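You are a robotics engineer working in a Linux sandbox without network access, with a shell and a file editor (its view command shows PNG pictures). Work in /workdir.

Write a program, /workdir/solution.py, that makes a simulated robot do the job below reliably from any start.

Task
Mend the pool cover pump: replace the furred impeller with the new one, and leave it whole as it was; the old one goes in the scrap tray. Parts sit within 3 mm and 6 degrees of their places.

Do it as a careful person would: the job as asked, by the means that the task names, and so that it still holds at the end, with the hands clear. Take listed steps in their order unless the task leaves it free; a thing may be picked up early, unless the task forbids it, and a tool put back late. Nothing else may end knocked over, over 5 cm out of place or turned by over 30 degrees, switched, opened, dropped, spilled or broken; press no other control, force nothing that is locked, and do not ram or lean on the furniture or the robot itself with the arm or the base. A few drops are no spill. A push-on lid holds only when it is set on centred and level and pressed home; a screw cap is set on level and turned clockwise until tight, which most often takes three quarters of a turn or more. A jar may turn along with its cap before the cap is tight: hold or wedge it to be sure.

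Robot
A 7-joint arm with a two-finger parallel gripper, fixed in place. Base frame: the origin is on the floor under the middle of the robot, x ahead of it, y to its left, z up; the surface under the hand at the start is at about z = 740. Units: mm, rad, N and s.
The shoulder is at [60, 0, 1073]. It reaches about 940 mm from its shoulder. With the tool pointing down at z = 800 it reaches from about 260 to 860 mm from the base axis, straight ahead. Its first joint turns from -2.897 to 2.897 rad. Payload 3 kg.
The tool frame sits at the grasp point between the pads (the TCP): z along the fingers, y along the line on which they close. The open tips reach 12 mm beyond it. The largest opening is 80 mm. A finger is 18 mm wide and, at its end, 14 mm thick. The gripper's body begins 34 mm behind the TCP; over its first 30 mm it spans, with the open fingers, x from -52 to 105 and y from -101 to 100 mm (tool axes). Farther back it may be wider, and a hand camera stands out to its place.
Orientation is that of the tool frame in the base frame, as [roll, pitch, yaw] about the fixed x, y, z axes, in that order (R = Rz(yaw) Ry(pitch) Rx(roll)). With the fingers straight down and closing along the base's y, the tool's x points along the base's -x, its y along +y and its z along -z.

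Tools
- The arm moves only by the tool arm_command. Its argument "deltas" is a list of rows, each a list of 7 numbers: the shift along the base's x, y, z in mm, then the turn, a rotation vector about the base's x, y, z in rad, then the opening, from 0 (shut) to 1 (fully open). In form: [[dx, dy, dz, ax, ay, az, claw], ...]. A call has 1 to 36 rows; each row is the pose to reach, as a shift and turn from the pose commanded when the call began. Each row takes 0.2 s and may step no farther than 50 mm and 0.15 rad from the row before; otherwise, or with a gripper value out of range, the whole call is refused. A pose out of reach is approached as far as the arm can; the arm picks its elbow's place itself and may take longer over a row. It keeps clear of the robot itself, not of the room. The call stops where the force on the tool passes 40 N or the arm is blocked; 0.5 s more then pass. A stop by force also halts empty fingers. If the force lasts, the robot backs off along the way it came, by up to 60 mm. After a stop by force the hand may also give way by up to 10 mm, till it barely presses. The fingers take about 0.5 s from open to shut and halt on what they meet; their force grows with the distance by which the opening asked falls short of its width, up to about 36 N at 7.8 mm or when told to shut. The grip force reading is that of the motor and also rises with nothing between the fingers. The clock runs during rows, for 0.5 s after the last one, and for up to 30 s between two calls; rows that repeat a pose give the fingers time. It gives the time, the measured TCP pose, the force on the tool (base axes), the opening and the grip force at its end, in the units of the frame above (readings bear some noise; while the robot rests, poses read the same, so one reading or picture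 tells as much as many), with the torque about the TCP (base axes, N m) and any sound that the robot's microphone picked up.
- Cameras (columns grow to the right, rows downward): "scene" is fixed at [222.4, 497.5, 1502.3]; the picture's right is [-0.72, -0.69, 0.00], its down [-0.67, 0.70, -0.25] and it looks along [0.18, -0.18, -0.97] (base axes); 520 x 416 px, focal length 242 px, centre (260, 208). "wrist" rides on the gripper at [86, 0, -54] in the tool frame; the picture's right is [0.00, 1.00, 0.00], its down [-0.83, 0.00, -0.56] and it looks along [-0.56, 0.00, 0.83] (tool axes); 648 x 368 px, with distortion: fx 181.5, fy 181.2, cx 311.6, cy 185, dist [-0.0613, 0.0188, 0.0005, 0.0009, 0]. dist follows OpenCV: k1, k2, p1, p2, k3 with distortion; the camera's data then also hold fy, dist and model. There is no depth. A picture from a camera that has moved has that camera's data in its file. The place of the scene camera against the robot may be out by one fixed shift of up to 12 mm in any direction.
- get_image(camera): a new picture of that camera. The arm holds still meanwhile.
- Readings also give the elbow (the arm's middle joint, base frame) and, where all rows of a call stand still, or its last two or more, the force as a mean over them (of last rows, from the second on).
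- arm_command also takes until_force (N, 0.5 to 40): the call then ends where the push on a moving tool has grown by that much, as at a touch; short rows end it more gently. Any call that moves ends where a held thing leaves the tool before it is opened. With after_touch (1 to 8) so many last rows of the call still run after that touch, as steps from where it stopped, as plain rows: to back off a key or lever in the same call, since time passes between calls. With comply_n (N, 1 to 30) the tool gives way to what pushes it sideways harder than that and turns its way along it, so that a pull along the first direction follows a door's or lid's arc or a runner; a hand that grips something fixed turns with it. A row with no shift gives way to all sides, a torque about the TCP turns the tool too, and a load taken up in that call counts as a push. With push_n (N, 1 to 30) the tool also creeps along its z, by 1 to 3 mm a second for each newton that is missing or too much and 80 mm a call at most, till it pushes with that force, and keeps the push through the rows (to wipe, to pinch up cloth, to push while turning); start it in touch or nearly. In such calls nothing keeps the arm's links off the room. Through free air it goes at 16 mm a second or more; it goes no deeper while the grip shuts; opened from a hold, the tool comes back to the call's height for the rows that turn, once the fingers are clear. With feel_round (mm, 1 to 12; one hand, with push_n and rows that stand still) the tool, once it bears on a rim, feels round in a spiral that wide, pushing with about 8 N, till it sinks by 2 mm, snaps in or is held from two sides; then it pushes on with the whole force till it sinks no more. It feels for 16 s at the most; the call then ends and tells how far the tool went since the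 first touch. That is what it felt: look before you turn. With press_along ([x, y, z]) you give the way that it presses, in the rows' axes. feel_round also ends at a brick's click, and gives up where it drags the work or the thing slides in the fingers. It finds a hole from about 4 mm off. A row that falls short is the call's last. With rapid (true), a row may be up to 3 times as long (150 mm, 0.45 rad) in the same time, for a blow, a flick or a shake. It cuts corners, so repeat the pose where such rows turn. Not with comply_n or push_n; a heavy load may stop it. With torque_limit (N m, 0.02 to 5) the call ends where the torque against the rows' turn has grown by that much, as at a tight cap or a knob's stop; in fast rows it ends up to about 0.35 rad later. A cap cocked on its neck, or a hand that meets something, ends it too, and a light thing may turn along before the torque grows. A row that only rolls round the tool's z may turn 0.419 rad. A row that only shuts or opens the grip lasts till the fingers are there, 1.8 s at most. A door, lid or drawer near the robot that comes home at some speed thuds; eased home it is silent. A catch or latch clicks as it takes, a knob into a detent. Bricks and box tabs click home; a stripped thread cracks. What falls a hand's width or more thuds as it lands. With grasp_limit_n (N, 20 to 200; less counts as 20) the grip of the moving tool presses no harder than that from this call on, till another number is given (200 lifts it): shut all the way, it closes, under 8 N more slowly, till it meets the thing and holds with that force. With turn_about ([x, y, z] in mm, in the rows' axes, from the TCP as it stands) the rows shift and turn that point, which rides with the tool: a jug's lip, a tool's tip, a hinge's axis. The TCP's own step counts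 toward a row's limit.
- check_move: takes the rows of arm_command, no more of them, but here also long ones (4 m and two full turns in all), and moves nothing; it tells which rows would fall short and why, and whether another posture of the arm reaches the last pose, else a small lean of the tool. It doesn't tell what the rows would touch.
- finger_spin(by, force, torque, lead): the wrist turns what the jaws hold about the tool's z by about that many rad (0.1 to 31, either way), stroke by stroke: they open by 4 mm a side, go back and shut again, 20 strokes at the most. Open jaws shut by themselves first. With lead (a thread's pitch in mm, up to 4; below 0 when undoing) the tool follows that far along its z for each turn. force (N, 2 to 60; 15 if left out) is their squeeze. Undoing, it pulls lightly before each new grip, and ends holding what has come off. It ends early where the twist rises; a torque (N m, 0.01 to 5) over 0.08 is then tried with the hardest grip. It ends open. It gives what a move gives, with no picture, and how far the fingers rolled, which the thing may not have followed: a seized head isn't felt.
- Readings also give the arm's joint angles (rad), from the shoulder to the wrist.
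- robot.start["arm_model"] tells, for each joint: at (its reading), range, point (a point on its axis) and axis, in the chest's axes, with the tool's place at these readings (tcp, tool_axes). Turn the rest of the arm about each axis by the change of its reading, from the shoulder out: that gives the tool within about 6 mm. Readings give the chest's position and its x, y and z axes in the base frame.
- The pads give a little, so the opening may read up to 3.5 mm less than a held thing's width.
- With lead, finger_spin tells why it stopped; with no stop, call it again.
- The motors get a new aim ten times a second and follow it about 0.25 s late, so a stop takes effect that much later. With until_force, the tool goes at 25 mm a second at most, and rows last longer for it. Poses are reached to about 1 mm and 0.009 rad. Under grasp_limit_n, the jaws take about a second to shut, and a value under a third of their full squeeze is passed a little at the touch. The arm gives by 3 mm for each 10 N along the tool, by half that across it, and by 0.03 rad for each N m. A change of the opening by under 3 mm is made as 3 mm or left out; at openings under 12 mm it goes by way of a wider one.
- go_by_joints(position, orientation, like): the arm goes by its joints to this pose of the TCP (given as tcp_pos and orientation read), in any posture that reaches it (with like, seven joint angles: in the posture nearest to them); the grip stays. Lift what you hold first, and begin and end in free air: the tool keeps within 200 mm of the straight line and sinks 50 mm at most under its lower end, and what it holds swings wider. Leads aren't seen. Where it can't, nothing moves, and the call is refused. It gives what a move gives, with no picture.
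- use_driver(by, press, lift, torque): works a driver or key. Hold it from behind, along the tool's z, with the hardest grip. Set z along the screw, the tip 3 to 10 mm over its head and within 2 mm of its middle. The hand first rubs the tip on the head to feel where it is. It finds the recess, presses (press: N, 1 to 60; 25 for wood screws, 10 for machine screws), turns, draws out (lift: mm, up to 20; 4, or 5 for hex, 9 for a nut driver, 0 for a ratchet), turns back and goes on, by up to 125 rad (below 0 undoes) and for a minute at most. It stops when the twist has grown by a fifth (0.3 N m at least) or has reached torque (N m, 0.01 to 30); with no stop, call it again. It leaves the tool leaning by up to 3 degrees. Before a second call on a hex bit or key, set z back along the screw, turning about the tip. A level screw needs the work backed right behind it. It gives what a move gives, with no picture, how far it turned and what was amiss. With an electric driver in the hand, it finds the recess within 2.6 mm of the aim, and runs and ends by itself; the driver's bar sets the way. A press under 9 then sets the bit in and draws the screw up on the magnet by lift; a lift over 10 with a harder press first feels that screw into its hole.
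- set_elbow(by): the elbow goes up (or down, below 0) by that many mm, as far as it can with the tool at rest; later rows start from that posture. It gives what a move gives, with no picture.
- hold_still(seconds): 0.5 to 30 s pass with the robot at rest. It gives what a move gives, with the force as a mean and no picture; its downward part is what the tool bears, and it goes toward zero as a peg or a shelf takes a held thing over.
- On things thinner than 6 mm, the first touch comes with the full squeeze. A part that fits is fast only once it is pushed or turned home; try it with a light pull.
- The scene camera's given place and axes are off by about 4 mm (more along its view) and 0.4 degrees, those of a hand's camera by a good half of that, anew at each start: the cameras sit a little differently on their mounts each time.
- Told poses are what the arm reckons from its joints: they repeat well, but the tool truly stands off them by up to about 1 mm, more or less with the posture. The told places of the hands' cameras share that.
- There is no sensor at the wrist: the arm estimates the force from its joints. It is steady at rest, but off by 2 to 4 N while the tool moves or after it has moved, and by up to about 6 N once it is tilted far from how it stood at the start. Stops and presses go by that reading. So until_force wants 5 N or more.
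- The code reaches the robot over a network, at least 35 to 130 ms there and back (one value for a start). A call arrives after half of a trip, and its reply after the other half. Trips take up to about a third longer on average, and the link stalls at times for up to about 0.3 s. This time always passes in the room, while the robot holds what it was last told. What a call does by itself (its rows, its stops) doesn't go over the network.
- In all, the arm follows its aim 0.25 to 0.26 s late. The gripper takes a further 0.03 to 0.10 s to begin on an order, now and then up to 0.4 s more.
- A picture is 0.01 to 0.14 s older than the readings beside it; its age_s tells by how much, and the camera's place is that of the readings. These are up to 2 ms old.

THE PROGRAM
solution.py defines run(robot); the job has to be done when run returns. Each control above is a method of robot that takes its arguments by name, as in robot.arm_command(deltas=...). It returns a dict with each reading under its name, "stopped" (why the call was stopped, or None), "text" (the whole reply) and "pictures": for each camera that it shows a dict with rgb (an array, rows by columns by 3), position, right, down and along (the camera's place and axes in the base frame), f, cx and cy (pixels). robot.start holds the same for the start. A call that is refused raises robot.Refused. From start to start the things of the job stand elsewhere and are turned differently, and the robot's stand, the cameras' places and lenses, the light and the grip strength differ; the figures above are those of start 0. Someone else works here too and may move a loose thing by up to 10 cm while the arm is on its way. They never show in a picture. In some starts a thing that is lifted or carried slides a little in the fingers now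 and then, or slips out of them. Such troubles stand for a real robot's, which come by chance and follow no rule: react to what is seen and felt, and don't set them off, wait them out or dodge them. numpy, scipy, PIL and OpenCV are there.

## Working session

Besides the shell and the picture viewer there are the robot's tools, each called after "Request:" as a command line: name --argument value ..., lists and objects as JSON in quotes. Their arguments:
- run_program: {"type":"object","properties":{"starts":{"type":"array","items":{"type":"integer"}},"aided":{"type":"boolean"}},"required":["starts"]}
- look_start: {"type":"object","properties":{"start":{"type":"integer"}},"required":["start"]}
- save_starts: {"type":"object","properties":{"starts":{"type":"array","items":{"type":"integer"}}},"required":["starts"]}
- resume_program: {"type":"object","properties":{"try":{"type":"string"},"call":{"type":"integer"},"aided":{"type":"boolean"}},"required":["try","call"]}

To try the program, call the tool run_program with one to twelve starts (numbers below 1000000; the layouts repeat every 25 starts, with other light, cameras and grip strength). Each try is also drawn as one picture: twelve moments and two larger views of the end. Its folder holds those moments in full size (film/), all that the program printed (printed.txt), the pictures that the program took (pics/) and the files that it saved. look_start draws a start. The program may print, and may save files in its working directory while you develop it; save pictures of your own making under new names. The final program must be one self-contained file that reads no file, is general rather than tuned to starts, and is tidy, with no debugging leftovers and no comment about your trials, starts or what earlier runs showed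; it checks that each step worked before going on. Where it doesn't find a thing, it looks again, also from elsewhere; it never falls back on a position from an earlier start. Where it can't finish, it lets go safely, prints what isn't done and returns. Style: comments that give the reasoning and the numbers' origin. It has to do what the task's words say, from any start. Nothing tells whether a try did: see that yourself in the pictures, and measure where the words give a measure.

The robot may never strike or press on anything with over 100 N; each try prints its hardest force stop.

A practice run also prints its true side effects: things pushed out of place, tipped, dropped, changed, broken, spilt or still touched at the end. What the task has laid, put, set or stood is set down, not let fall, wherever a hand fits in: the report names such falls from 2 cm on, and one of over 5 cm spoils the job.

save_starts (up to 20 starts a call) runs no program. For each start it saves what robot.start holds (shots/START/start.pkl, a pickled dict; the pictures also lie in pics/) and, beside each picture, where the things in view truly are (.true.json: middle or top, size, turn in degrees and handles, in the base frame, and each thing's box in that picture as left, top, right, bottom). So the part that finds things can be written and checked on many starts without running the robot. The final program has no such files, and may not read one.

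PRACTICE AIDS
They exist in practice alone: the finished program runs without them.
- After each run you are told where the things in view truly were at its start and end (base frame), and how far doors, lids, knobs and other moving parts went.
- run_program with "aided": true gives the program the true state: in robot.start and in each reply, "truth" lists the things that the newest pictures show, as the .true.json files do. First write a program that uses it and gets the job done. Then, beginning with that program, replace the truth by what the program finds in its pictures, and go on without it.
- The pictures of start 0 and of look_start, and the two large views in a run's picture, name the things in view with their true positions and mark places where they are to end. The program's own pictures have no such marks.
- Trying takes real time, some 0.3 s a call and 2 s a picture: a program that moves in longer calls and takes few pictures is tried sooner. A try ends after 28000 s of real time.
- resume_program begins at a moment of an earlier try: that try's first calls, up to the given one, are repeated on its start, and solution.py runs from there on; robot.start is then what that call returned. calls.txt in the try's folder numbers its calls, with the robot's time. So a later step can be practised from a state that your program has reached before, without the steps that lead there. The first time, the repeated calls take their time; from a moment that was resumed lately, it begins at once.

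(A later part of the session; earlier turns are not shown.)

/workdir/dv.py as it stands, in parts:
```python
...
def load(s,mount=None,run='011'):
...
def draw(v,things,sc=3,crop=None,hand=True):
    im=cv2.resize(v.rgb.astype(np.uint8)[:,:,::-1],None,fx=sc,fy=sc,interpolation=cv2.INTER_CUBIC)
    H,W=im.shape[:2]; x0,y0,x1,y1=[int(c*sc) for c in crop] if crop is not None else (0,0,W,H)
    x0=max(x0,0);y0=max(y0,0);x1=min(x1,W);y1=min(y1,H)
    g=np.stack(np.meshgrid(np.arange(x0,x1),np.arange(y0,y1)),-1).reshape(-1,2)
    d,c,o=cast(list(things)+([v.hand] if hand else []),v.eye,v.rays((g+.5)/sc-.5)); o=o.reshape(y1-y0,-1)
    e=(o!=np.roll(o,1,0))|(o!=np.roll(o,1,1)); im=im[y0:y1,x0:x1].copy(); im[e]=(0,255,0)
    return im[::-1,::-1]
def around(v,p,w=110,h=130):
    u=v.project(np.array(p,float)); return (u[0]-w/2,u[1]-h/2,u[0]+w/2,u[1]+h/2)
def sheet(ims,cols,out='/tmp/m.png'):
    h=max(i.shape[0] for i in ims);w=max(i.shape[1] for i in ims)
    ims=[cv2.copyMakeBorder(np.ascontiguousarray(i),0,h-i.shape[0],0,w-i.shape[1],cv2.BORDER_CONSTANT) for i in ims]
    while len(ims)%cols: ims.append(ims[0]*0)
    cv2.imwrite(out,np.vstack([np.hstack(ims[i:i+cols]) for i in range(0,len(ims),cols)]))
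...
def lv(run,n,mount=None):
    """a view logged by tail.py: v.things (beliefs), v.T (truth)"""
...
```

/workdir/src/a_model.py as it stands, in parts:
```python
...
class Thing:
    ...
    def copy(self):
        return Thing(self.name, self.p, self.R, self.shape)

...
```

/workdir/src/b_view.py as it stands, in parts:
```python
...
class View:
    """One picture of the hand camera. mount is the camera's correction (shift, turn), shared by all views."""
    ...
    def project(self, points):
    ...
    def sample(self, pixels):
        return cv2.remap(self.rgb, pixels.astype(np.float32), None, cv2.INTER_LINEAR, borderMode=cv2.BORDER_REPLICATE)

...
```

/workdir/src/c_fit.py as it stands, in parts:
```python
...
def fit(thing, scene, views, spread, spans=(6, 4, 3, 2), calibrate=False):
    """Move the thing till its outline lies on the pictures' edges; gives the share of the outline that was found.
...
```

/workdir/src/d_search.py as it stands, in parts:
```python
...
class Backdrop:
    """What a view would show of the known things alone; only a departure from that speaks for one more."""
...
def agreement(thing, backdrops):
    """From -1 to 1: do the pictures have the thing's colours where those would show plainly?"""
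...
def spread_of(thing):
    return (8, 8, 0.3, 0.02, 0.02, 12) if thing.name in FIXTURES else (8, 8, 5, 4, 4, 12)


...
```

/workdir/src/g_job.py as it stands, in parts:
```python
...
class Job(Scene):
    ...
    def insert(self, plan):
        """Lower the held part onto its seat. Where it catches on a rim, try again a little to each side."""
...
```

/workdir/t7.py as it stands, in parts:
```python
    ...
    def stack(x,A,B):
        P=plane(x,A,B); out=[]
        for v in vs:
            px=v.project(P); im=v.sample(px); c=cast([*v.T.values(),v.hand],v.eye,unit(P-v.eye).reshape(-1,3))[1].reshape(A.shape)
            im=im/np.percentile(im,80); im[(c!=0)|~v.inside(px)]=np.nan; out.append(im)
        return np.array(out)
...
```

```bash
cd /workdir; cat > lg.sh <<'EOF'
#!/bin/bash
# lg.sh run [pattern]: the log without the routine lines
for d in /workdir/runs/$1*; do echo "== $d"; grep -E "${2:-!!|FIND|NOT CONF|is_in|snap|thud|mount|END|check_move|left the tool|passed|Trace}" $d/log.txt | sed -e 's/the force on the tool changed by as much as was asked; the commanded pose now lies on the r[a-z]* \[\]/TOUCH/' | cut -c1-${3:-170}; done
EOF
chmod +x lg.sh; ./lg.sh 016_start[0-5]
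```

```text
== /workdir/runs/016_start0
  20.1 mount [-2.6  1.7 -0.3] [-0.  -0.2 -0.1] pump p[441.5 643.7 740. ] tilt0 yaw11 ERR[1.4 0.4 0.5] true tilt 0 yaw 11.0 ['pump', 'leaflet', 'tray', 'holder', 'new impe
 147.4  is_in? foot [ 0.2 -0.  11.1] F [0.3, -0.4, 0.0]
 147.4  is_in True foot [ 0.2 -0.  11.1] F [0.3, -0.4, 0.0]
 177.4  is_in? foot [0.1 0.1 0.8] F [-0.3, -0.3, 0.8]
 180.4    #126  ['heard: snap'] z 860.3 F [-3.9, -7.2, 18.0] gap 57.0
 183.1  is_in True foot [ 0.1 -0.  -0.5] F [0.1, -0.3, 0.7]
 211.7  is_in? foot [-0.3  0.2  0.7] F [0.6, -1.2, 0.9]
 214.6    #153  ['heard: snap'] z 909.3 F [-3.3, -7.3, 18.8] gap 21.0
 217.3  is_in True foot [ 0.1  0.1 -0.4] F [0.8, -2.6, 1.0]
 226.1 END cpu 33 pics 32
== /workdir/runs/016_start1
  20.6 mount [-0.   0.8  1.2] [-0.1  0.  -0. ] pump p[479.4 519.6 740.4] tilt0 yaw-25 ERR[ 1.6 -0.1  0.9] true tilt 0 yaw -25.0 ['pump', 'leaflet', 'tray', 'holder', 'new
 151.9  is_in? foot [-0.2 -0.4 11.6] F [2.1, 1.4, 1.1]
 151.9  is_in True foot [-0.2 -0.4 11.6] F [2.1, 1.4, 1.1]
 180.5  is_in? foot [ 0.2 -0.3  0.8] F [0.9, 0.7, 0.8]
 183.4    #129  ['heard: snap'] z 859.9 F [-2.6, -3.6, 19.8] gap 57.4
 186.2  is_in True foot [ 0.4 -0.1 -0.8] F [2.8, 3.1, 0.2]
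 213.7  is_in? foot [ 0.3  0.  -0.1] F [0.4, -0.1, 1.4]
 217.7    #157  ['heard: snap'] z 909.1 F [-3.5, -1.8, 22.4] gap 21.0
 220.6  is_in True foot [ 0.1  0.6 -1.8] F [0.1, 3.3, 0.8]
 229.5 END cpu 33 pics 32
== /workdir/runs/016_start3
  21.5 mount [ 2.  -1.5 -0.5] [0.  0.1 0.1] pump p[550.  597.2 740.1] tilt0 yaw-33 ERR[ 0.6 -0.7  0.6] true tilt 0 yaw -33.0 ['pump', 'leaflet', 'tray', 'holder', 'new im
 157.7  is_in? foot [0.2 0.1 8.7] F [0.0, 1.0, -0.9]
 157.7  is_in True foot [0.2 0.1 8.7] F [0.0, 1.0, -0.9]
 187.5  is_in? foot [0.3 0.1 0.9] F [0.3, 1.2, -0.9]
 191.7    #130  ['heard: snap'] z 859.8 F [-8.5, -9.5, 19.8] gap 56.7
 194.7  is_in True foot [ 0.2  0.  -0.6] F [0.0, 0.4, -1.3]
 224.9  is_in? foot [ 0.5 -0.1  0.6] F [0.1, 1.9, 0.1]
 229.2    #159  ['heard: snap'] z 909.2 F [-1.8, -0.6, 18.7] gap 20.8
 232.3  is_in True foot [ 0.8  0.7 -0.7] F [3.9, 6.6, -1.3]
 241.9 END cpu 33 pics 32
== /workdir/runs/016_start4
  20.7 mount [ 0.1 -2.9 -2. ] [-0.1 -0.1 -0. ] pump p[502.7 638.5 739.7] tilt0 yaw-38 ERR[-0.2 -1.   0.2] true tilt 0 yaw -38.0 ['pump', 'leaflet', 'tray', 'holder', 'new
 185.9  is_in? foot [ 0.   0.3 11. ] F [0.1, 0.9, 2.9]
 185.9  is_in True foot [ 0.   0.3 11. ] F [0.1, 0.9, 2.9]
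 215.3  is_in? foot [-0.2  0.4  1.1] F [-0.4, -0.3, 2.5]
 218.2    #151  ['heard: snap'] z 860.2 F [-4.6, -6.2, 19.4] gap 55.9
 220.9  is_in True foot [-0.4  0.3 -0.4] F [-0.5, -1.8, 4.6]
 249.7  is_in? foot [-0.3 -0.2  0.4] F [1.0, -0.7, 2.0]
 252.6    #180  ['heard: snap'] z 909.3 F [-1.8, -1.6, 18.7] gap 20.6
 255.3  is_in True foot [-0.3  0.8 -0.8] F [1.9, 2.9, 2.6]
 264.1 END cpu 34 pics 36
== /workdir/runs/016_start5
  20.7 mount [-0.4  2.  -0.3] [ 0.1 -0.1 -0.1] pump p[344.6 590.  739.8] tilt0 yaw-137 ERR[0.  1.8 0.3] true tilt 0 yaw -136.0 ['pump', 'tray', 'holder', 'new impeller']
 146.8  is_in? foot [ 0.6 -0.1 10.4] F [-1.6, 1.3, 0.9]
 146.8  is_in True foot [ 0.6 -0.1 10.4] F [-1.6, 1.3, 0.9]
 173.9  is_in? foot [0.1 0.7 1.7] F [-0.7, -1.1, 2.8]
 176.8    #127  ['heard: snap'] z 859.9 F [-5.0, -8.7, 22.7] gap 57.1
 179.6  is_in True foot [-0.6  0.1 -0. ] F [-1.9, -1.3, 3.6]
 207.2  is_in? foot [0.2 0.5 1.2] F [-1.9, -0.3, 3.0]
 210.2    #154 stopped in row 2: the force on the tool passed its limit at 40 N (the readings are from after the stop); the c ['heard: snap'] z 909.2 F [-3.2, -0.7, 3.4] 
 211.5  is_in True foot [ 0.   0.3 -0.1] F [-3.2, -0.7, 3.4]
 220.8 END cpu 33 pics 32
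```

```bash
cd /workdir; ./lg.sh 016_start6 . | sed -n '5,200p' | grep -v "keep pump"
```

```text
  20.6 mount [ 1.   1.6 -1. ] [0.1 0.1 0.1] pump p[458.8 421.5 739.2] tilt0 yaw-15 ERR[-1.5 -0.8 -0.3] true tilt 0 yaw -15.0 ['pump', 'leaflet', 'tray', 'holder', 'new im
  20.6 HANDLE #14 cage table
  20.6  plan cage [458.8 421.6 908.2] az-0 l10 w 21 43 -> table 0.0 [281.  465.2 821. ] az-0 l10
  48.6  v8 keep cage p[459.  421.9 827.3] tilt0 yaw-15 ERR[-1.  -0.1 -1.2] true tilt 0 yaw -15.0
  48.6  plan cage [459.  421.9 908.3] az0 l10 w 21 43 -> table 0.0 [281.  465.2 821. ] az0 l10
  54.3  v9 keep cage p[459.  422.  827.3] tilt0 yaw-15 ERR[-1.  -0.  -1.2] true tilt 0 yaw -15.0
  55.9  picked cage [13.7  1.  80.2] gap 20.7
  55.9    #25  ['heard: pop'] z 922.6 F [-0.1, -1.8, 1.3] gap 20.7
  63.3  v10 hold [13.4  1.2 80.5] cage p[280.5 466.7 784.6] tilt0 yaw3 ERR[-0.6  0.6 -0.9] true tilt 0 yaw 3.0 gap 20.7
  65.7    #32 stopped in row 9: TOUCH z 820.6 F [0.3, -0.3, 3.0] gap 20.7
  71.0  v11 keep cage p[280.2 465.2 740. ] tilt0 yaw3 ERR[-1.8  0.2  0.5] true tilt 0 yaw 3.0
  71.0 HANDLE #35 chamber table
  71.0  plan chamber [458.9 421.7 859.3] az-0 l10 w 57 79 -> table 0.0 [472.7 224.9 772. ] az-0 l10
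  74.9  v12 keep chamber p[459.2 422.2 827.5] tilt0 yaw-15 ERR[-0.8  0.2 -0.5] true tilt 0 yaw -15.0
  74.9  plan chamber [459.2 422.2 859.5] az0 l10 w 57 79 -> table 0.0 [472.6 225.  772. ] az0 l10
  80.3  v13 keep chamber p[459.1 422.1 827.5] tilt0 yaw-15 ERR[-0.9  0.1 -0.5] true tilt 0 yaw -15.0
  80.3    #46  ['heard: pop'] z 859.5 F [-0.3, -1.0, 0.5] gap 55.8
  82.0  picked chamber [ 6.3  0.  31.4] gap 55.8
  89.0  v14 hold [ 6.   1.  31.6] chamber p[471.7 225.9 784.8] tilt0 yaw-33 ERR[-1.3  0.8 -1.2] true tilt 0 yaw -33.0 gap 55.8
  91.5    #54 stopped in row 8: TOUCH z 771.7 F [-0.6, -0.6, 2.2] gap 55.8
  96.5  v15 keep chamber p[467.1 234.2 740. ] tilt0 yaw-33 ERR[-0.9  0.2 -0. ] true tilt 0 yaw -33.0
  96.5  plan old impeller [459.1 422.1 849.5] az28 l10 w 41 63 -> tray 0 [417.1 712.  799.1] az-0 l10
 100.5  v16 keep old impeller p[458.5 422.2 794.1] tilt0 yaw-15 ERR[-1.5  0.2 -0.4] true tilt 0 yaw -15.0
 100.5 HANDLE #61 old impeller tray
 100.5  plan old impeller [458.5 422.2 849.6] az28 l10 w 41 63 -> tray 0 [417.1 712.  799.1] az-0 l10
 102.3  v17 keep old impeller p[458.6 421.9 794. ] tilt0 yaw-15 ERR[-1.4 -0.1 -0.5] true tilt 0 yaw -15.0
 102.3  plan old impeller [458.6 421.9 849.5] az29 l10 w 41 63 -> tray 0 [417.1 712.  799.1] az-0 l10
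 108.2  v18 keep old impeller p[458.8 422.3 794. ] tilt0 yaw-15 ERR[-1.2  0.3 -0.5] true tilt 0 yaw -15.0
 109.8  picked old impeller [ 8.9  1.  55. ] gap 40.6
 117.5  v19 hold [ 9.1  1.1 58.1] old impeller p[416.5 714.2 784.4] tilt0 yaw-27 ERR[-0.4  1.2 -1.1] true tilt 0 yaw -27.0 gap 40.6
 117.5  v19 keep tray p[417.2 715.  738.7] tilt0 yaw-45 ERR[ 0.2  1.  -1.3] true tilt None yaw -45.0
 120.1    #78 stopped in row 9: TOUCH z 801.4 F [1.3, 0.2, 2.9] gap 40.6
 125.3  v20 keep old impeller p[416.7 714.4 742.7] tilt0 yaw-27 ERR[-1.3  0.4 -1.8] true tilt 0 yaw -27.0
 125.3 HANDLE #81 new impeller pump
 125.3  plan new impeller [623.4 585.8 785. ] az0 l10 w 41 63 -> pump 0 [459.1 422.1 850.4] az28 l10
 128.6  v21 keep new impeller p[623.4 587.9 740. ] tilt0 yaw-20 ERR[-1.6 -0.1  0.5] true tilt 0 yaw -19.0
 128.6  plan new impeller [623.4 587.9 785. ] az24 l15 w 41 63 -> pump 0 [459.1 422.1 850.9] az28 l15
 137.9  v22 keep new impeller p[623.6 588.3 739.9] tilt0 yaw-21 ERR[-1.4  0.3  0.4] true tilt 0 yaw -19.0
 140.1  picked new impeller [11.6  0.4 43.4] gap 41.0
 146.3  v23 hold [10.4  0.8 43.8] new impeller p[458.8 423.8 849.3] tilt0 yaw-17 ERR[-1.3  0.8 -0.2] true tilt 0 yaw -15.0 gap 41.0
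 151.9  is_in? foot [ 0.3 -0.8 12.9] F [-0.5, 1.0, 0.4]
 151.9  is_in True foot [ 0.3 -0.8 12.9] F [-0.5, 1.0, 0.4]
 154.7  v24 keep new impeller p[458.7 421.7 794.1] tilt0 yaw-14 ERR[-1.3 -0.3 -0.4] true tilt 0 yaw -14.0
 154.7 HANDLE #104 chamber pump
 154.7  plan chamber [467.1 234.2 772. ] az0 l10 w 57 79 -> pump 0 [459.1 422.4 859.6] az1 l10
 160.3  v25 keep chamber p[466.9 234.4 740. ] tilt0 yaw-33 ERR[-1.1  0.4 -0. ] true tilt 0 yaw -33.0
 160.3  plan chamber [466.9 234.4 772. ] az0 l10 w 57 79 -> pump 0 [459.1 422.4 859.6] az1 l10
 165.7  v26 keep chamber p[467.7 234.6 740. ] tilt0 yaw-33 ERR[-0.3  0.6  0. ] true tilt 0 yaw -33.0
 167.3  picked chamber [ 4.6 -0.3 31.8] gap 56.2
 173.2  v27 hold [ 5.7  0.8 32.5] chamber p[458.9 424.3 868.3] tilt1 yaw-15 ERR[-1.3 -0.1 -0.7] true tilt 1 yaw -15.0 gap 56.2
 177.0    #122 stopped in row 7: TOUCH z 861.6 F [-0.1, -0.1, 1.0] gap 56.2
 179.0  is_in? foot [0.6 0.2 1. ] F [-0.1, -0.1, 1.0]
 181.9    #126  ['heard: snap'] z 859.8 F [-5.6, -5.8, 20.3] gap 56.2
 184.7  is_in True foot [ 0.5 -0.  -0.8] F [-1.2, -0.7, 1.1]
 187.5  v28 keep chamber p[459.  422.  827.7] tilt0 yaw-16 ERR[-1.   0.  -0.3] true tilt 0 yaw -14.0
 187.5 HANDLE #130 cage pump
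 187.5  plan cage [280.2 465.2 821. ] az0 l10 w 21 43 -> pump 0 [459.2 421.9 908.8] az-0 l10
 192.4  v29 keep cage p[280.4 464.9 740. ] tilt0 yaw3 ERR[-1.6 -0.1  0.5] true tilt 0 yaw 3.0
 192.4  plan cage [280.4 464.9 821. ] az0 l10 w 21 43 -> pump 0 [459.2 421.9 908.8] az-0 l10
 198.0  v30 keep cage p[280.6 465.6 740. ] tilt0 yaw3 ERR[-1.4  0.6  0.5] true tilt 0 yaw 3.0
 199.6  picked cage [13.7  0.  80.4] gap 20.7
 203.5    #144 stopped in row 4: the held thing left the tool; the commanded pose is now the measured one ['heard: thud'] z 969.4 F [-1.7, 0.0, -0.1] gap 0.0
 204.7 !! #144 travel Mishap("the arm didn't get there (stopped in row 4: the held thing left the tool; the commanded pose is now the measured one)")
 211.9 FIND cage
 218.1  v33 keep cage p[381.8 520.7 809.7] tilt142 yaw90 ERR[-0.4 -0.2 -2.8] true tilt 141 yaw -120.0
 218.1 HANDLE #153 cage pump
 218.1  plan cage [382.1 529.9 797.8] az30 l-45 w 65 80.0 -> table 1.5707963267948966 [485.6 201.1 772.5] az93 l7
 222.2  v34 keep cage p[381.7 519.8 811. ] tilt142 yaw91 ERR[-0.8 -1.  -1.4] true tilt 141 yaw -120.0
 222.2  plan cage [381.9 529.  799.2] az30 l-45 w 65 80.0 -> table 1.5707963267948966 [485.6 201.1 772.5] az93 l7
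 227.3  v35 keep cage p[383.8 520.1 810.6] tilt145 yaw86 ERR[ 0.2 -1.5 -2.1] true tilt 141 yaw -122.0
 230.2  picked cage [13.7  2.  -2.3] gap 64.0
 240.4  v36 hold [10.3  2.4  0.6] cage p[489.  191.  815.2] tilt93 yaw121 ERR[-1.5  4.2 -5. ] true tilt 89 yaw -152.0 gap 64.0
 243.0    #171 stopped in row 9: TOUCH z 772.1 F [-0.3, -0.2, 3.0] gap 64.0
 248.2  v37 keep cage p[494.6 187.1 771.2] tilt91 yaw125 ERR[-1.7  0.8 -1.3] true tilt 90 yaw -150.0
 248.2 HANDLE #174 cage pump
 248.2  plan cage [454.  257.2 770.2] az-93 l5 w 21 43 -> table None [264.3 429.9 772.3] az0 l5
 257.4  v38 keep cage p[495.3 185.7 770.7] tilt90 yaw125 ERR[-1.  -0.5 -1.2] true tilt 90 yaw -150.0
 257.4  plan cage [454.7 255.8 770.8] az-93 l5 w 21 43 -> table None [264.3 429.9 772.6] az0 l5
 262.5  v39 NOT CONFIRMED cage ({'name': 'strainer cage', 'centre': [475.0, 223.0, 772.0], 'size': [63.0, 63.0, 85.0], 'yaw': -150.0, 'tilt': 90, 'foot_top_z': [728.0, 81
 262.5 !! #185 pick Mishap("the cage isn't between the fingers")
 269.8 HANDLE #188 cage pump
 269.8  plan cage [454.7 255.8 770.8] az-93 l5 w 21 43 -> table None [264.3 429.9 772.6] az0 l5
 271.2  v40 keep cage p[494.9 185.8 770.7] tilt90 yaw125 ERR[-1.4 -0.5 -1.2] true tilt 90 yaw -150.0
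 271.2  plan cage [454.3 255.8 770.9] az-93 l5 w 21 43 -> table None [264.3 429.9 772.7] az0 l5
 276.4  v41 keep cage p[495.  185.8 770.6] tilt90 yaw125 ERR[-1.3 -0.4 -1.1] true tilt 90 yaw -150.0
 278.1  picked cage [-80.3  -0.3   7.4] gap 20.7
 287.1  v42 hold [-80.2   1.2   7.3] cage p[298.4 503.5 817.8] tilt90 yaw-111 ERR[-0.8  0.1 -1.2] true tilt 90 yaw -24.0 gap 20.7
 289.5    #205 stopped in row 8: TOUCH z 771.0 F [-2.0, -1.0, 1.6] gap 20.7
 294.6  v43 keep cage p[297.5 503.9 771.7] tilt90 yaw-109 ERR[-0.9  0.1 -1.2] true tilt 90 yaw -24.0
 294.6 HANDLE #208 cage pump
 294.6  plan cage [264.4 430.  771.9] az1 l30 w 21 43 -> table 0.0 [281.1 465.1 821. ] az0 l-60
 296.4  v44 keep cage p[297.  504.4 772.1] tilt90 yaw-109 ERR[-1.1  0.5 -0.9] true tilt 90 yaw -24.0
 296.4    check_move would fall short: row 6 (row 6: joint 6 at its end (1 is at the shoulder); short by 6.0 mm and 0.0 rad; another posture of the arm reaches the last p
 296.4    check_move would fall short: row 6 (row 6: joint 6 at its end (1 is at the shoulder); short by 6.0 mm and 0.0 rad; another posture of the arm reaches the last p
 296.4    check_move would fall short: row 6 (row 6: joint 6 at its end (1 is at the shoulder); short by 6.0 mm and 0.0 rad; another posture of the arm reaches the last p
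 296.4  plan cage [264.5 430.2 772. ] az2 l25 w 21 43 -> table 0.0 [281.1 465.1 821. ] az0 l-65
 302.0  v45 keep cage p[298.1 504.3 771.9] tilt91 yaw-110 ERR[-0.5  0.6 -0.7] true tilt 90 yaw -24.0
 304.4  picked cage [-72.9  -0.8  34.2] gap 20.7
 312.8  v46 hold [-72.3   0.2  35.3] cage p[280.7 464.6 785.7] tilt1 yaw-111 ERR[-1.2 -0.7  0.2] true tilt 1 yaw -85.0 gap 20.7
 315.3    #229 stopped in row 7: TOUCH z 820.9 F [-0.3, -1.7, 1.2] gap 20.7
 320.0  v47 keep cage p[281.1 464.8 740. ] tilt0 yaw-111 ERR[-1.9 -1.2  0.5] true tilt 0 yaw -85.0
 320.0 HANDLE #232 cage pump
 320.0  plan cage [281.1 464.8 821. ] az-60 l10 w 21 43 -> pump 0 [459.2 421.9 908.8] az54 l10
 325.4  v48 keep cage p[281.2 465.8 740. ] tilt0 yaw-111 ERR[-1.8 -0.2  0.5] true tilt 0 yaw -85.0
 325.4  plan cage [281.2 465.8 821. ] az-60 l10 w 21 43 -> pump 0 [459.2 421.9 908.8] az54 l10
 330.9  v49 keep cage p[281.7 466.  740. ] tilt0 yaw-111 ERR[-1.3  0.   0.5] true tilt 0 yaw -85.0
 333.3  picked cage [13.5 -0.4 79.5] gap 20.7
 340.6  v50 hold [11.7  1.5 80.8] cage p[457.2 423.6 900.8] tilt0 yaw-15 ERR[-1.6  0.6 -0.7] true tilt 0 yaw 10.0 gap 20.7
 347.6    #252 stopped in row 8: TOUCH z 910.0 F [-2.1, 1.4, 3.3] gap 20.7
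 350.0  is_in? foot [-0.1 -1.   0.5] F [-2.1, 1.4, 3.3]
 352.9    #256  ['heard: snap'] z 908.6 F [-6.5, 1.3, 23.5] gap 20.7
 355.7  is_in True foot [ 0.3  0.8 -0.9] F [-0.7, 6.1, 1.6]
 358.9  v51 keep cage p[458.9 421.6 827.9] tilt0 yaw-15 ERR[-1.1 -0.4 -0.6] true tilt 0 yaw 10.0
 365.0 END cpu 44 pics 51
```

Request:
run_program --starts '[7,8,9,10,11,12,13,14,15]' --aided true

```text
start 7: the program ran to its end; ended at 243 s after 163 calls; force stops 0; side effects: none; picture: runs/017_start7/film.png
truly, at the start (base frame, mm): pool cover pump middle [620.0, 564.0, 787.0], turned -22.0 degrees; new impeller middle [552.0, 287.0, 770.0], turned -34.0 degrees; filter foam middle [611.0, 567.0, 874.0], turned -22.0 degrees; pump chamber middle [611.0, 567.0, 858.0], turned -22.0 degrees; strainer cage middle [611.0, 567.0, 871.0], turned -22.0 degrees; scrap top [311.0, 679.0, 744.0], turned -45.0 degrees
truly, at the end (base frame, mm): pool cover pump middle [620.0, 564.0, 787.0], turned -22.0 degrees; pump chamber middle [611.0, 567.0, 858.0], turned -21.0 degrees; strainer cage middle [611.0, 567.0, 871.0], turned -19.0 degrees; furred impeller middle [311.0, 678.0, 775.0], turned -21.0 degrees; scrap top [311.0, 679.0, 744.0], turned -45.0 degrees; leaflet middle [704.0, 783.0, 873.0], turned -48.0 degrees; impeller holder middle [608.0, 368.0, 756.0], turned -45.0 degrees; scrap tray middle [311.0, 679.0, 752.0], turned -45.0 degrees
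The pump is mended.

start 8: the program ran to its end; ended at 243 s after 165 calls; force stops 0; side effects: none; picture: runs/017_start8/film.png
truly, at the start (base frame, mm): pool cover pump middle [452.0, 600.0, 787.0], turned -73.0 degrees; new impeller middle [738.0, 428.0, 770.0], turned -120.0 degrees; filter foam middle [449.0, 608.0, 874.0], turned -73.0 degrees; strainer cage middle [449.0, 608.0, 871.0], turned -73.0 degrees; scrap top [311.0, 750.0, 744.0], turned -45.0 degrees
truly, at the end (base frame, mm): pool cover pump middle [452.0, 600.0, 787.0], turned -73.0 degrees; pump chamber middle [449.0, 608.0, 858.0], turned -73.0 degrees; strainer cage middle [449.0, 608.0, 871.0], turned -73.0 degrees; furred impeller middle [312.0, 750.0, 775.0], turned -78.0 degrees; scrap top [311.0, 750.0, 744.0], turned -45.0 degrees; scrap tray middle [311.0, 750.0, 752.0], turned -45.0 degrees; impeller holder middle [608.0, 439.0, 756.0], turned -45.0 degrees; leaflet middle [718.0, 791.0, 873.0], turned -49.0 degrees
The pump is mended.

start 9: the program ran to its end; ended at 148 s after 81 calls; force stops 0; side effects: cp chamber on the floor; cp foam on the floor; picture: runs/017_start9/film.png
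truly, at the start (base frame, mm): pool cover pump middle [397.0, 638.0, 787.0], turned -12.0 degrees; new impeller middle [427.0, 486.0, 770.0], turned 60.0 degrees; strainer cage middle [388.0, 640.0, 871.0], turned -12.0 degrees; scrap top [240.0, 820.0, 744.0], turned -45.0 degrees
truly, at the end (base frame, mm): pool cover pump middle [397.0, 638.0, 787.0], turned -13.0 degrees; new impeller middle [427.0, 486.0, 770.0], turned 60.0 degrees; filter foam middle [76.0, 288.0, 27.0], turned -129.0 degrees; pump chamber middle [87.0, 278.0, 28.0], turned -129.0 degrees; strainer cage middle [193.0, 574.0, 782.0], turned -3.0 degrees; furred impeller middle [388.0, 640.0, 825.0], turned -13.0 degrees; scrap top [240.0, 820.0, 744.0], turned -45.0 degrees
the arm didn't get there (stopped in row 5: the held thing left the tool; the commanded pose is now the measured one); trying again
Stopped: I can't find the chamber. Not done: take off the chamber; put the old impeller in the tray; fit the new impeller; refit the chamber; refit the cage.

start 10: the program ran to its end; ended at 233 s after 165 calls; force stops 0; side effects: none; picture: runs/017_start10/film.png
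truly, at the start (base frame, mm): pool cover pump middle [542.0, 604.0, 787.0], turned -105.0 degrees; new impeller middle [627.0, 436.0, 770.0], turned 59.0 degrees; filter foam middle [544.0, 613.0, 874.0], turned -105.0 degrees; strainer cage middle [544.0, 613.0, 871.0], turned -105.0 degrees; scrap top [417.0, 785.0, 744.0], turned -45.0 degrees
truly, at the end (base frame, mm): pool cover pump middle [542.0, 605.0, 787.0], turned -105.0 degrees; pump chamber middle [544.0, 613.0, 858.0], turned -100.0 degrees; strainer cage middle [544.0, 613.0, 871.0], turned -103.0 degrees; furred impeller middle [424.0, 757.0, 775.0], turned -85.0 degrees; scrap top [417.0, 785.0, 744.0], turned -45.0 degrees; scrap tray middle [417.0, 785.0, 752.0], turned -45.0 degrees; impeller holder middle [714.0, 474.0, 756.0], turned -45.0 degrees; leaflet middle [853.0, 829.0, 873.0], turned -39.0 degrees
The pump is mended.

start 11: the program ran to its end; ended at 259 s after 177 calls; force stops 0; side effects: none; picture: runs/017_start11/film.png
truly, at the start (base frame, mm): pool cover pump middle [469.0, 489.0, 787.0], turned -35.0 degrees; new impeller middle [623.0, 324.0, 770.0], turned -55.0 degrees; filter foam middle [461.0, 494.0, 874.0], turned -35.0 degrees; strainer cage middle [461.0, 495.0, 871.0], turned -35.0 degrees; scrap top [346.0, 785.0, 744.0], turned -45.0 degrees
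truly, at the end (base frame, mm): pool cover pump middle [468.0, 489.0, 787.0], turned -35.0 degrees; filter foam middle [461.0, 494.0, 874.0], turned -37.0 degrees; pump chamber middle [461.0, 494.0, 858.0], turned -37.0 degrees; strainer cage middle [461.0, 494.0, 871.0], turned -36.0 degrees; furred impeller middle [346.0, 784.0, 775.0], turned -21.0 degrees; scrap top [346.0, 785.0, 744.0], turned -45.0 degrees; impeller holder middle [643.0, 474.0, 756.0], turned -45.0 degrees; scrap tray middle [346.0, 785.0, 752.0], turned -45.0 degrees
the chamber isn't between the fingers; trying again
The pump is mended.

start 12: the program ran to its end; ended at 208 s after 129 calls; force stops 0; side effects: none; picture: runs/017_start12/film.png
truly, at the start (base frame, mm): pool cover pump middle [676.0, 437.0, 787.0], turned -123.0 degrees; new impeller middle [590.0, 352.0, 770.0], turned -159.0 degrees; filter foam middle [681.0, 445.0, 874.0], turned -123.0 degrees; strainer cage middle [681.0, 445.0, 871.0], turned -123.0 degrees; scrap top [453.0, 537.0, 744.0], turned -45.0 degrees
truly, at the end (base frame, mm): pool cover pump middle [676.0, 437.0, 787.0], turned -123.0 degrees; new impeller middle [521.0, 392.0, 757.0], turned -130.0 degrees; filter foam middle [568.0, 202.0, 785.0], turned -136.0 degrees; pump chamber middle [567.0, 202.0, 770.0], turned -136.0 degrees; strainer cage middle [446.0, 320.0, 782.0], turned -119.0 degrees; furred impeller middle [452.0, 536.0, 775.0], turned -96.0 degrees; scrap top [453.0, 537.0, 744.0], turned -45.0 degrees; scrap tray middle [453.0, 537.0, 752.0], turned -45.0 degrees; impeller holder middle [750.0, 226.0, 756.0], turned -45.0 degrees; leaflet middle [836.0, 577.0, 873.0], turned -50.0 degrees
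I see no way to take the new impeller; trying again
I see no way to take the new impeller; trying again
I see no way to take the new impeller; trying again
I see no way to take the new impeller; trying again
I see no way to take the new impeller; trying again
I see no way to take the new impeller; trying again
I see no way to take the new impeller; trying again
I see no way to take the new impeller; trying again
I see no way to take the new impeller; trying again
I see no way to take the new impeller; trying again
I see no way to take the new impeller; trying again
I see no way to take the new impeller; trying again
Stopped: it failed too often. Not done: fit the new impeller; refit the chamber; refit the cage.

start 13: the program ran to its end; ended at 245 s after 174 calls; force stops 1, the hardest at 40 N; side effects: none; picture: runs/017_start13/film.png
truly, at the start (base frame, mm): pool cover pump middle [644.0, 503.0, 787.0], turned -114.0 degrees; new impeller middle [614.0, 253.0, 780.0], turned 138.0 degrees; filter foam middle [648.0, 511.0, 874.0], turned -114.0 degrees; strainer cage middle [648.0, 511.0, 871.0], turned -114.0 degrees; scrap top [452.0, 537.0, 744.0], turned -45.0 degrees
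truly, at the end (base frame, mm): pool cover pump middle [644.0, 503.0, 787.0], turned -114.0 degrees; pump chamber middle [648.0, 511.0, 858.0], turned -110.0 degrees; strainer cage middle [648.0, 511.0, 871.0], turned -108.0 degrees; furred impeller middle [453.0, 537.0, 775.0], turned -96.0 degrees; scrap top [452.0, 537.0, 744.0], turned -45.0 degrees; leaflet middle [819.0, 671.0, 873.0], turned -54.0 degrees; scrap tray middle [452.0, 537.0, 752.0], turned -45.0 degrees; impeller holder middle [610.0, 282.0, 756.0], turned -41.0 degrees
The pump is mended.

start 14: the program ran to its end; ended at 841 s after 545 calls; force stops 0; side effects: none; picture: runs/017_start14/film.png
truly, at the start (base frame, mm): pool cover pump middle [427.0, 607.0, 787.0], turned -96.0 degrees; new impeller middle [391.0, 397.0, 770.0], turned -161.0 degrees; filter foam middle [428.0, 616.0, 874.0], turned -96.0 degrees; strainer cage middle [428.0, 616.0, 871.0], turned -96.0 degrees; scrap top [276.0, 714.0, 744.0], turned -45.0 degrees; scrap tray middle [276.0, 714.0, 752.0], turned -45.0 degrees; impeller holder middle [573.0, 403.0, 756.0], turned -45.0 degrees
truly, at the end (base frame, mm): pool cover pump middle [427.0, 608.0, 787.0], turned -96.0 degrees; new impeller middle [386.0, 357.0, 757.0], turned 77.0 degrees; filter foam middle [107.0, 616.0, 785.0], turned -70.0 degrees; pump chamber middle [107.0, 617.0, 770.0], turned -70.0 degrees; strainer cage middle [253.0, 509.0, 782.0], turned -85.0 degrees; furred impeller middle [276.0, 713.0, 775.0], turned -76.0 degrees; scrap top [276.0, 714.0, 744.0], turned -45.0 degrees; impeller holder middle [573.0, 403.0, 756.0], turned -45.0 degrees; scrap tray middle [276.0, 714.0, 752.0], turned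 -45.0 degrees
the arm didn't get there (stopped in row 4: the held thing left the tool; the commanded pose is now the measured one); trying again
I can't see the new impeller in the hand; trying again
the new impeller isn't between the fingers; trying again
the new impeller isn't between the fingers; trying again
the new impeller isn't between the fingers; trying again
the new impeller isn't between the fingers; trying again
the new impeller isn't between the fingers; trying again
the arm didn't get there (None); trying again
the new impeller keeps moving; trying again
the new impeller keeps moving; trying again
the new impeller keeps moving; trying again
the new impeller keeps moving; trying again
Stopped: it failed too often. Not done: fit the new impeller; refit the chamber; refit the cage.

start 15: the program ran to its end; ended at 228 s after 162 calls; force stops 0; side effects: none; picture: runs/017_start15/film.png
truly, at the start (base frame, mm): pool cover pump middle [411.0, 707.0, 787.0], turned -31.0 degrees; new impeller middle [390.0, 523.0, 770.0], turned -149.0 degrees; filter foam middle [404.0, 711.0, 874.0], turned -31.0 degrees; strainer cage middle [404.0, 711.0, 871.0], turned -31.0 degrees; scrap top [205.0, 785.0, 744.0], turned -45.0 degrees; impeller holder middle [502.0, 474.0, 756.0], turned -45.0 degrees
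truly, at the end (base frame, mm): pool cover pump middle [411.0, 707.0, 787.0], turned -31.0 degrees; pump chamber middle [404.0, 711.0, 858.0], turned -40.0 degrees; strainer cage middle [404.0, 711.0, 871.0], turned -30.0 degrees; furred impeller middle [206.0, 785.0, 775.0], turned -10.0 degrees; scrap top [205.0, 785.0, 744.0], turned -45.0 degrees; scrap tray middle [205.0, 785.0, 752.0], turned -45.0 degrees; leaflet middle [689.0, 805.0, 873.0], turned -40.0 degrees; impeller holder middle [502.0, 474.0, 756.0], turned -45.0 degrees
The pump is mended.
```

```bash
cd /workdir; ./lg.sh 017_start9 . | sed -n '12,40p' | grep -v "keep pump"; ./lg.sh 017_start12 . | tail -22 | head -9; ./lg.sh 017_start14 . | sed -n '/HANDLE.*new imp/,$p' | head -48
```

```text
  58.9    #25  ['heard: pop'] z 909.6 F [0.3, -0.6, -0.1] gap 21.1
  60.3  picked cage [13.9  0.4 80.2] gap 21.1
  68.5  v10 hold [13.8  1.2 80. ] cage p[192.3 575.7 785.2] tilt1 yaw1 ERR[-0.6  1.4 -0.3] true tilt 0 yaw 1.0 gap 21.1
  71.1    #33 stopped in row 8: TOUCH z 821.5 F [0.9, 0.2, 1.2] gap 21.1
  76.3  v11 keep cage p[192.2 575.3 740. ] tilt0 yaw1 ERR[-0.8  1.3  0.5] true tilt 0 yaw -3.0
  76.3 HANDLE #36 chamber table
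  76.3  plan chamber [387.5 642.1 860.2] az0 l10 w 57 79 -> table 0.0 [287.1 445.4 772. ] az0 l10
  80.8  v12 keep chamber p[386.9 642.3 828.2] tilt0 yaw-12 ERR[-1.1  2.3  0.2] true tilt 0 yaw -12.0
  80.8  plan chamber [386.9 642.3 860.2] az-0 l10 w 57 79 -> table 0.0 [287.1 445.5 772. ] az-0 l10
  86.5  v13 keep chamber p[387.2 642.  828.3] tilt0 yaw-12 ERR[-0.8  2.   0.3] true tilt 0 yaw -12.0
  86.5    #47  ['heard: pop'] z 860.2 F [2.3, -0.5, 0.8] gap 57.5
  88.3  picked chamber [ 5.6  0.4 31.4] gap 57.5
  91.5    #50 stopped in row 5: the held thing left the tool; the commanded pose is now the measured one [] z 902.3 F [0.3, -0.4, 0.8] gap 0.0
  92.9 !! #50 travel Mishap("the arm didn't get there (stopped in row 5: the held thing left the tool; the commanded pose is now the measured one)")
  92.9    #51  ['heard: thud'] z 902.4 F [0.4, -0.6, 0.7] gap 0.0
 100.3 FIND chamber
 141.3 !! #78 find Stuck("I can't find the chamber")
 148.1 END cpu 33 pics 25
 158.3 HANDLE #99 new impeller pump
 158.3 !! #99 plan Mishap('I see no way to take the new impeller')
 164.1 HANDLE #102 new impeller pump
 164.1 !! #102 plan Mishap('I see no way to take the new impeller')
 169.3 HANDLE #105 new impeller pump
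 169.3 !! #105 plan Mishap('I see no way to take the new impeller')
 174.2 HANDLE #108 new impeller pump
 174.2 !! #108 plan Mishap('I see no way to take the new impeller')
 179.1 HANDLE #111 new impeller pump
 129.7 HANDLE #82 new impeller pump
 129.7  plan new impeller [389.5 398.3 785. ] az27 l10 w 41 63 -> pump 0 [427.6 618.  850.4] az-5 l10
 135.0  v21 keep new impeller p[390.2 398.2 740. ] tilt0 yaw20 ERR[-0.8  1.2  0.5] true tilt 0 yaw -161.0
 135.0  plan new impeller [390.2 398.2 785. ] az-1 l10 w 41 63 -> pump 0 [427.6 618.  850.4] az-5 l10
 143.0  v22 keep new impeller p[389.9 398.7 740. ] tilt0 yaw19 ERR[-1.1  1.7  0.5] true tilt 0 yaw -161.0
 145.4  picked new impeller [ 7.9 -0.2 43.9] gap 41.0
 147.4    #97 stopped in row 4: the held thing left the tool; the commanded pose is now the measured one [] z 868.7 F [0.0, 0.3, -1.2] gap 0.0
 148.8 !! #97 travel Mishap("the arm didn't get there (stopped in row 4: the held thing left the tool; the commanded pose is now the measured one)")
 156.0 FIND new impeller
 163.1  v25 keep new impeller p[392.9 441.5 748.6] tilt73 yaw112 ERR[-1.   1.1  0.4] true tilt 74 yaw 140.0
 163.1 HANDLE #106 new impeller pump
 163.1  plan new impeller [384.2 483.7 761.5] az45 l25 w 41 63 -> table None [380.8 422.1 761.7] az88 l25
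 167.7  v26 keep new impeller p[393.1 441.5 749.8] tilt75 yaw114 ERR[-0.8  1.4  0.5] true tilt 74 yaw 140.0
 167.7  plan new impeller [384.5 484.2 761.2] az45 l25 w 41 63 -> table None [380.7 422.2 761.5] az88 l25
 173.1  v27 keep new impeller p[393.2 441.9 750.2] tilt77 yaw114 ERR[-0.8  2.   0.1] true tilt 74 yaw 140.0
 176.1  picked new impeller [44.5 -0.5 -8.5] gap 40.5
 182.4  v28 hold [45.4 -1.1 -9.1] new impeller p[416.4 395.  795.4] tilt77 yaw154 ERR[-0.8  1.6  0.2] true tilt 74 yaw -180.0 gap 40.5
 185.0    #125 stopped in row 3: TOUCH z 772.2 F [-1.1, -1.7, -0.9] gap 35.1
 186.2    #126 stopped in row 3: TOUCH z 772.2 F [-1.3, -1.9, -0.8] gap 35.1
 187.3 !! #127 check_hold Mishap("I can't see the new impeller in the hand")
 199.7    #133 stopped in row 1: the held thing left the tool; the commanded pose is now the measured one [] z 809.9 F [-0.2, -0.5, -2.6] gap 0.0
 200.4    #134 stopped in row 10: TOUCH z 777.8 F [-0.1, -0.7, -2.1] gap 0.0
 204.3    #136 stopped in row 5: TOUCH z 754.8 F [-0.4, -0.4, -1.2] gap 0.0
 206.1    #137 stopped in row 2: TOUCH z 754.8 F [-1.2, -0.5, -0.2] gap 0.0
 210.0 HANDLE #139 new impeller pump
 210.0  plan new impeller [399.6 424.7 754. ] az0 l0 w 41 63 -> table None [380.6 422.2 761.5] az88 l0
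 211.7  v30 NOT CONFIRMED new impeller ({'name': 'new impeller', 'centre': [367.0, 397.0, 757.0], 'size': [41.0, 41.0, 61.0], 'yaw': 84.0, 'tilt': 75, 'foot_top_z': [722.
 211.7 FIND new impeller
 227.5  v34 keep new impeller p[338.1 388.9 748.4] tilt74 yaw23 ERR[-1.   1.1 -0.3] true tilt 75 yaw 84.0
 227.5  plan new impeller [379.2 402.4 760.7] az-33 l-35 w 41 63 -> table 0.0 [391.6 413.4 785. ] az0 l39
 234.1  v35 keep new impeller p[337.6 389.1 747.4] tilt74 yaw22 ERR[-1.6  1.3 -1.2] true tilt 75 yaw 84.0
 234.1  plan new impeller [378.6 402.7 759.8] az-33 l-35 w 41 63 -> table 0.0 [391.6 413.4 785. ] az0 l39
 239.5  v36 NOT CONFIRMED new impeller ({'name': 'new impeller', 'centre': [367.0, 397.0, 757.0], 'size': [41.0, 41.0, 61.0], 'yaw': 84.0, 'tilt': 75, 'foot_top_z': [722.
 239.5 !! #160 pick Mishap("the new impeller isn't between the fingers")
 247.0 HANDLE #163 new impeller pump
 247.0  plan new impeller [378.6 402.7 759.8] az-33 l-35 w 41 63 -> table 0.0 [391.6 413.4 785. ] az0 l39
 248.0  v37 keep new impeller p[338.  389.1 747.5] tilt73 yaw25 ERR[-1.3  1.3 -0.8] true tilt 75 yaw 84.0
 248.0  plan new impeller [378.9 402.7 760.3] az-33 l-35 w 41 63 -> table 0.0 [391.6 413.4 785. ] az0 l38
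 253.2  v38 NOT CONFIRMED new impeller ({'name': 'new impeller', 'centre': [367.0, 397.0, 757.0], 'size': [41.0, 41.0, 61.0], 'yaw': 84.0, 'tilt': 75, 'foot_top_z': [722.
 253.2 !! #171 pick Mishap("the new impeller isn't between the fingers")
 260.7 HANDLE #174 new impeller pump
 260.7  plan new impeller [378.9 402.7 760.3] az-33 l-35 w 41 63 -> table 0.0 [391.6 413.4 785. ] az0 l38
 262.2  v39 keep new impeller p[337.8 389.  747.1] tilt74 yaw28 ERR[-1.4  1.3 -1.4] true tilt 75 yaw 84.0
 262.2  plan new impeller [378.8 402.7 759.6] az-33 l-35 w 41 63 -> table 0.0 [391.6 413.4 785. ] az0 l39
 267.4  v40 NOT CONFIRMED new impeller ({'name': 'new impeller', 'centre': [367.0, 397.0, 757.0], 'size': [41.0, 41.0, 61.0], 'yaw': 84.0, 'tilt': 75, 'foot_top_z': [722.
 267.4 !! #182 pick Mishap("the new impeller isn't between the fingers")
 275.0 HANDLE #185 new impeller pump
 275.0  plan new impeller [378.8 402.7 759.6] az-33 l-35 w 41 63 -> table 0.0 [391.6 413.4 785. ] az0 l39
```

```bash
cd /workdir; cat > /tmp/a.py <<'EOF'
import sys,json; sys.path.insert(0,'/workdir')
from dv import *
np.set_printoptions(suppress=True,precision=1)
ims=[]
for s in (9,12,14,3):
    st=pickle.load(open(f'shots/{s}/start.pkl','rb')); w=st['pictures']['scene']
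    v=View(w,None,np.zeros(6))
    # plan view: 3 mm a pixel, x right, y up
    xs,ys=np.meshgrid(np.arange(-450,1350,4.),np.arange(1400,-400,-4.))
    im=v.sample(v.project(np.stack([xs,ys,740+0*xs],-1))).astype(np.uint8)[:,:,::-1].copy()
    for r in (400,600,800): cv2.circle(im,(int((60+450)/4),350),r//4,(0,255,0),1)
    ims.append(im)
sheet(ims,4)
EOF
export OMP_NUM_THREADS=1 OPENBLAS_NUM_THREADS=1; python /tmp/a.py
```

```text
(no output)
```

View /tmp/m.png

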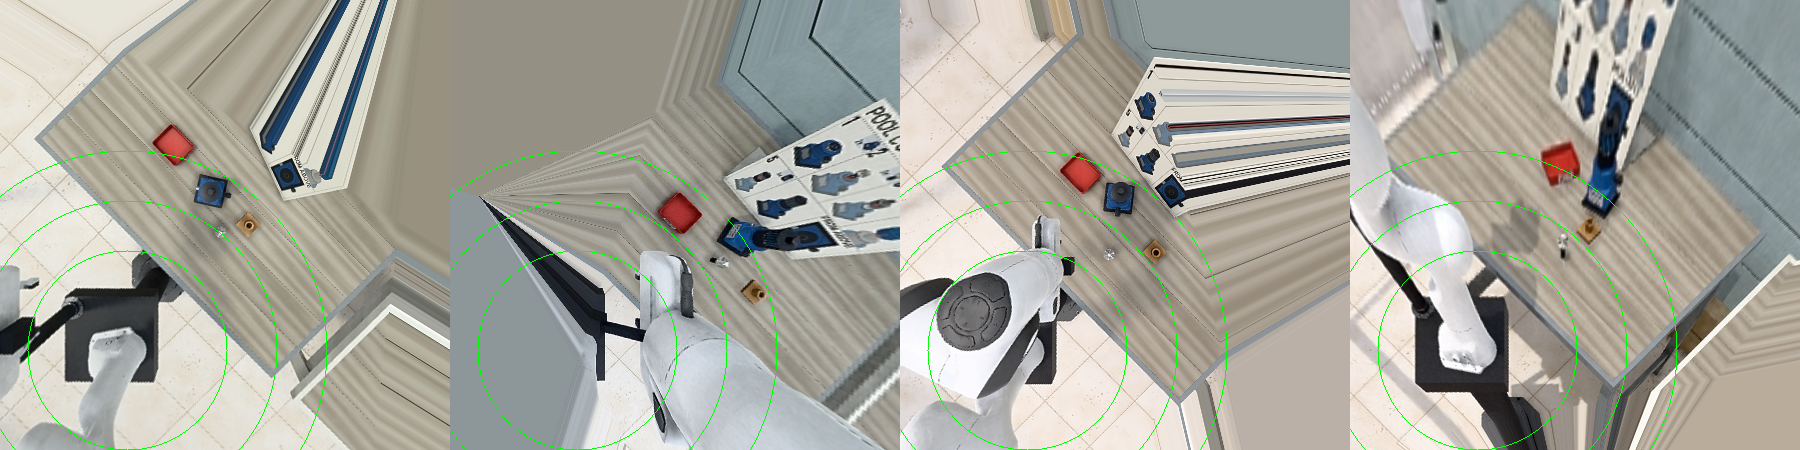

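```bash
cd /workdir; ./lg.sh 017_start11 . | grep -B4 -A4 "NOT CONF\|!!" | head -14;  ./lg.sh 017_start14 . | grep -A22 "didn't get there (None" | head -24; cat > /tmp/a.py <<'EOF'
import sys,json; sys.path.insert(0,'/workdir')
from dv import *
np.set_printoptions(suppress=True,precision=1)
ims=[]
for r,n,name in (('017_start14',28,'new impeller'),('017_start14',29,'new impeller'),('017_start14',35,'new impeller'),('017_start14',36,'new impeller')):
    v=lv(r,n); t=v.things[name].copy(); sc=[x for k,x in v.things.items() if k!=name]
    ims.append(draw(v,[t],2,around(v,t.middle,190,150)))
    s=fit(t,sc,[v],spread_of(t)); print(n,s,agreement(t,[Backdrop(v,sc)]))
sheet(ims,4)
EOF
export OMP_NUM_THREADS=1 OPENBLAS_NUM_THREADS=1; python /tmp/a.py
```

```text
 167.2 HANDLE #107 chamber pump
 167.2  plan chamber [427.1 296.5 772. ] az-0 l10 w 57 79 -> pump 0 [461.3 495.2 861.1] az0 l10
 173.3  v25 keep chamber p[427.5 296.4 740. ] tilt0 yaw-47 ERR[0.5 2.4 0. ] true tilt 0 yaw -48.0
 173.3  plan chamber [427.5 296.4 772. ] az-0 l10 w 57 79 -> pump 0 [461.3 495.2 861.1] az-0 l10
 179.0  v26 NOT CONFIRMED chamber ({'name': 'pump chamber', 'centre': [427.0, 294.0, 770.0], 'size': [56.0, 56.0, 60.0], 'yaw': -48.0, 'tilt': 0, 'foot_top_z': [740.0, 80
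 179.0 !! #116 pick Mishap("the chamber isn't between the fingers")
 185.5 HANDLE #119 chamber pump
 185.5  plan chamber [427.5 296.4 772. ] az-0 l10 w 57 79 -> pump 0 [461.3 495.2 861.1] az-0 l10
 187.4  v27 keep chamber p[427.2 296.6 740. ] tilt0 yaw-46 ERR[0.2 2.6 0. ] true tilt 0 yaw -48.0
 187.4  plan chamber [427.2 296.6 772. ] az-0 l10 w 57 79 -> pump 0 [461.3 495.2 861.1] az-0 l10
 322.1 !! #220 travel Mishap("the arm didn't get there (None)")
 335.7 HANDLE #229 new impeller pump
 335.7  plan new impeller [393.5 416.8 813.5] az-28 l10 w 41 63 -> pump 0 [427.2 618.3 850.8] az-5 l14
 340.5  v47 keep new impeller p[389.1 386.6 748.3] tilt74 yaw-97 ERR[-0.5  0.5 -0.3] true tilt 74 yaw 77.0
 340.5  plan new impeller [383.9 343.6 760.7] az36 l25 w 41 63 -> table 0.0 [391.7 413.4 785. ] az-45 l-49
 346.2  v48 NOT CONFIRMED new impeller ({'name': 'new impeller', 'centre': [386.0, 357.0, 757.0], 'size': [41.0, 41.0, 61.0], 'yaw': 77.0, 'tilt': 74, 'foot_top_z': [729.
 346.2 FIND new impeller
 361.7  v52 keep new impeller p[389.  386.4 748.9] tilt73 yaw-98 ERR[-0.7  0.4  0.6] true tilt 74 yaw 77.0
 361.7  plan new impeller [383.5 343.6 761.8] az36 l25 w 41 63 -> table 0.0 [391.7 413.4 785. ] az-45 l-48
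 366.0  v53 NOT CONFIRMED new impeller ({'name': 'new impeller', 'centre': [386.0, 357.0, 757.0], 'size': [41.0, 41.0, 61.0], 'yaw': 77.0, 'tilt': 74, 'foot_top_z': [729.
 366.0 FIND new impeller
 382.1  v57 keep new impeller p[389.1 387.  747.9] tilt73 yaw-99 ERR[-0.5  1.  -0.3] true tilt 74 yaw 77.0
 382.1  plan new impeller [383.8 344.2 760.9] az36 l25 w 41 63 -> table 0.0 [391.7 413.4 785. ] az-45 l-48
 386.6  v58 NOT CONFIRMED new impeller ({'name': 'new impeller', 'centre': [386.0, 357.0, 757.0], 'size': [41.0, 41.0, 61.0], 'yaw': 77.0, 'tilt': 74, 'foot_top_z': [729.
 386.6 FIND new impeller
 402.4  v62 keep new impeller p[388.8 386.5 749. ] tilt73 yaw-98 ERR[-0.8  0.6  0.9] true tilt 74 yaw 77.0
 402.4  plan new impeller [383.4 343.8 762.1] az36 l25 w 41 63 -> table 0.0 [391.7 413.4 785. ] az0 l-48
 406.8  v63 NOT CONFIRMED new impeller ({'name': 'new impeller', 'centre': [386.0, 357.0, 757.0], 'size': [41.0, 41.0, 61.0], 'yaw': 77.0, 'tilt': 74, 'foot_top_z': [729.
 406.8 FIND new impeller
 422.6  v67 keep new impeller p[388.9 386.9 748. ] tilt73 yaw-99 ERR[-0.6  1.  -0.1] true tilt 74 yaw 77.0
 422.6  plan new impeller [383.8 344.2 761.2] az36 l25 w 41 63 -> table 0.0 [391.7 413.4 785. ] az0 l-48
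 426.9  v68 NOT CONFIRMED new impeller ({'name': 'new impeller', 'centre': [386.0, 357.0, 757.0], 'size': [41.0, 41.0, 61.0], 'yaw': 77.0, 'tilt': 74, 'foot_top_z': [729.
 426.9 FIND new impeller
28 0.8990825688073395 0.7259283137095774
29 0.2560386473429952 0.49405897531769827
35 0.7526881720430108 0.9295275996268635
36 0.5603112840466926 0.9170719746892388
```

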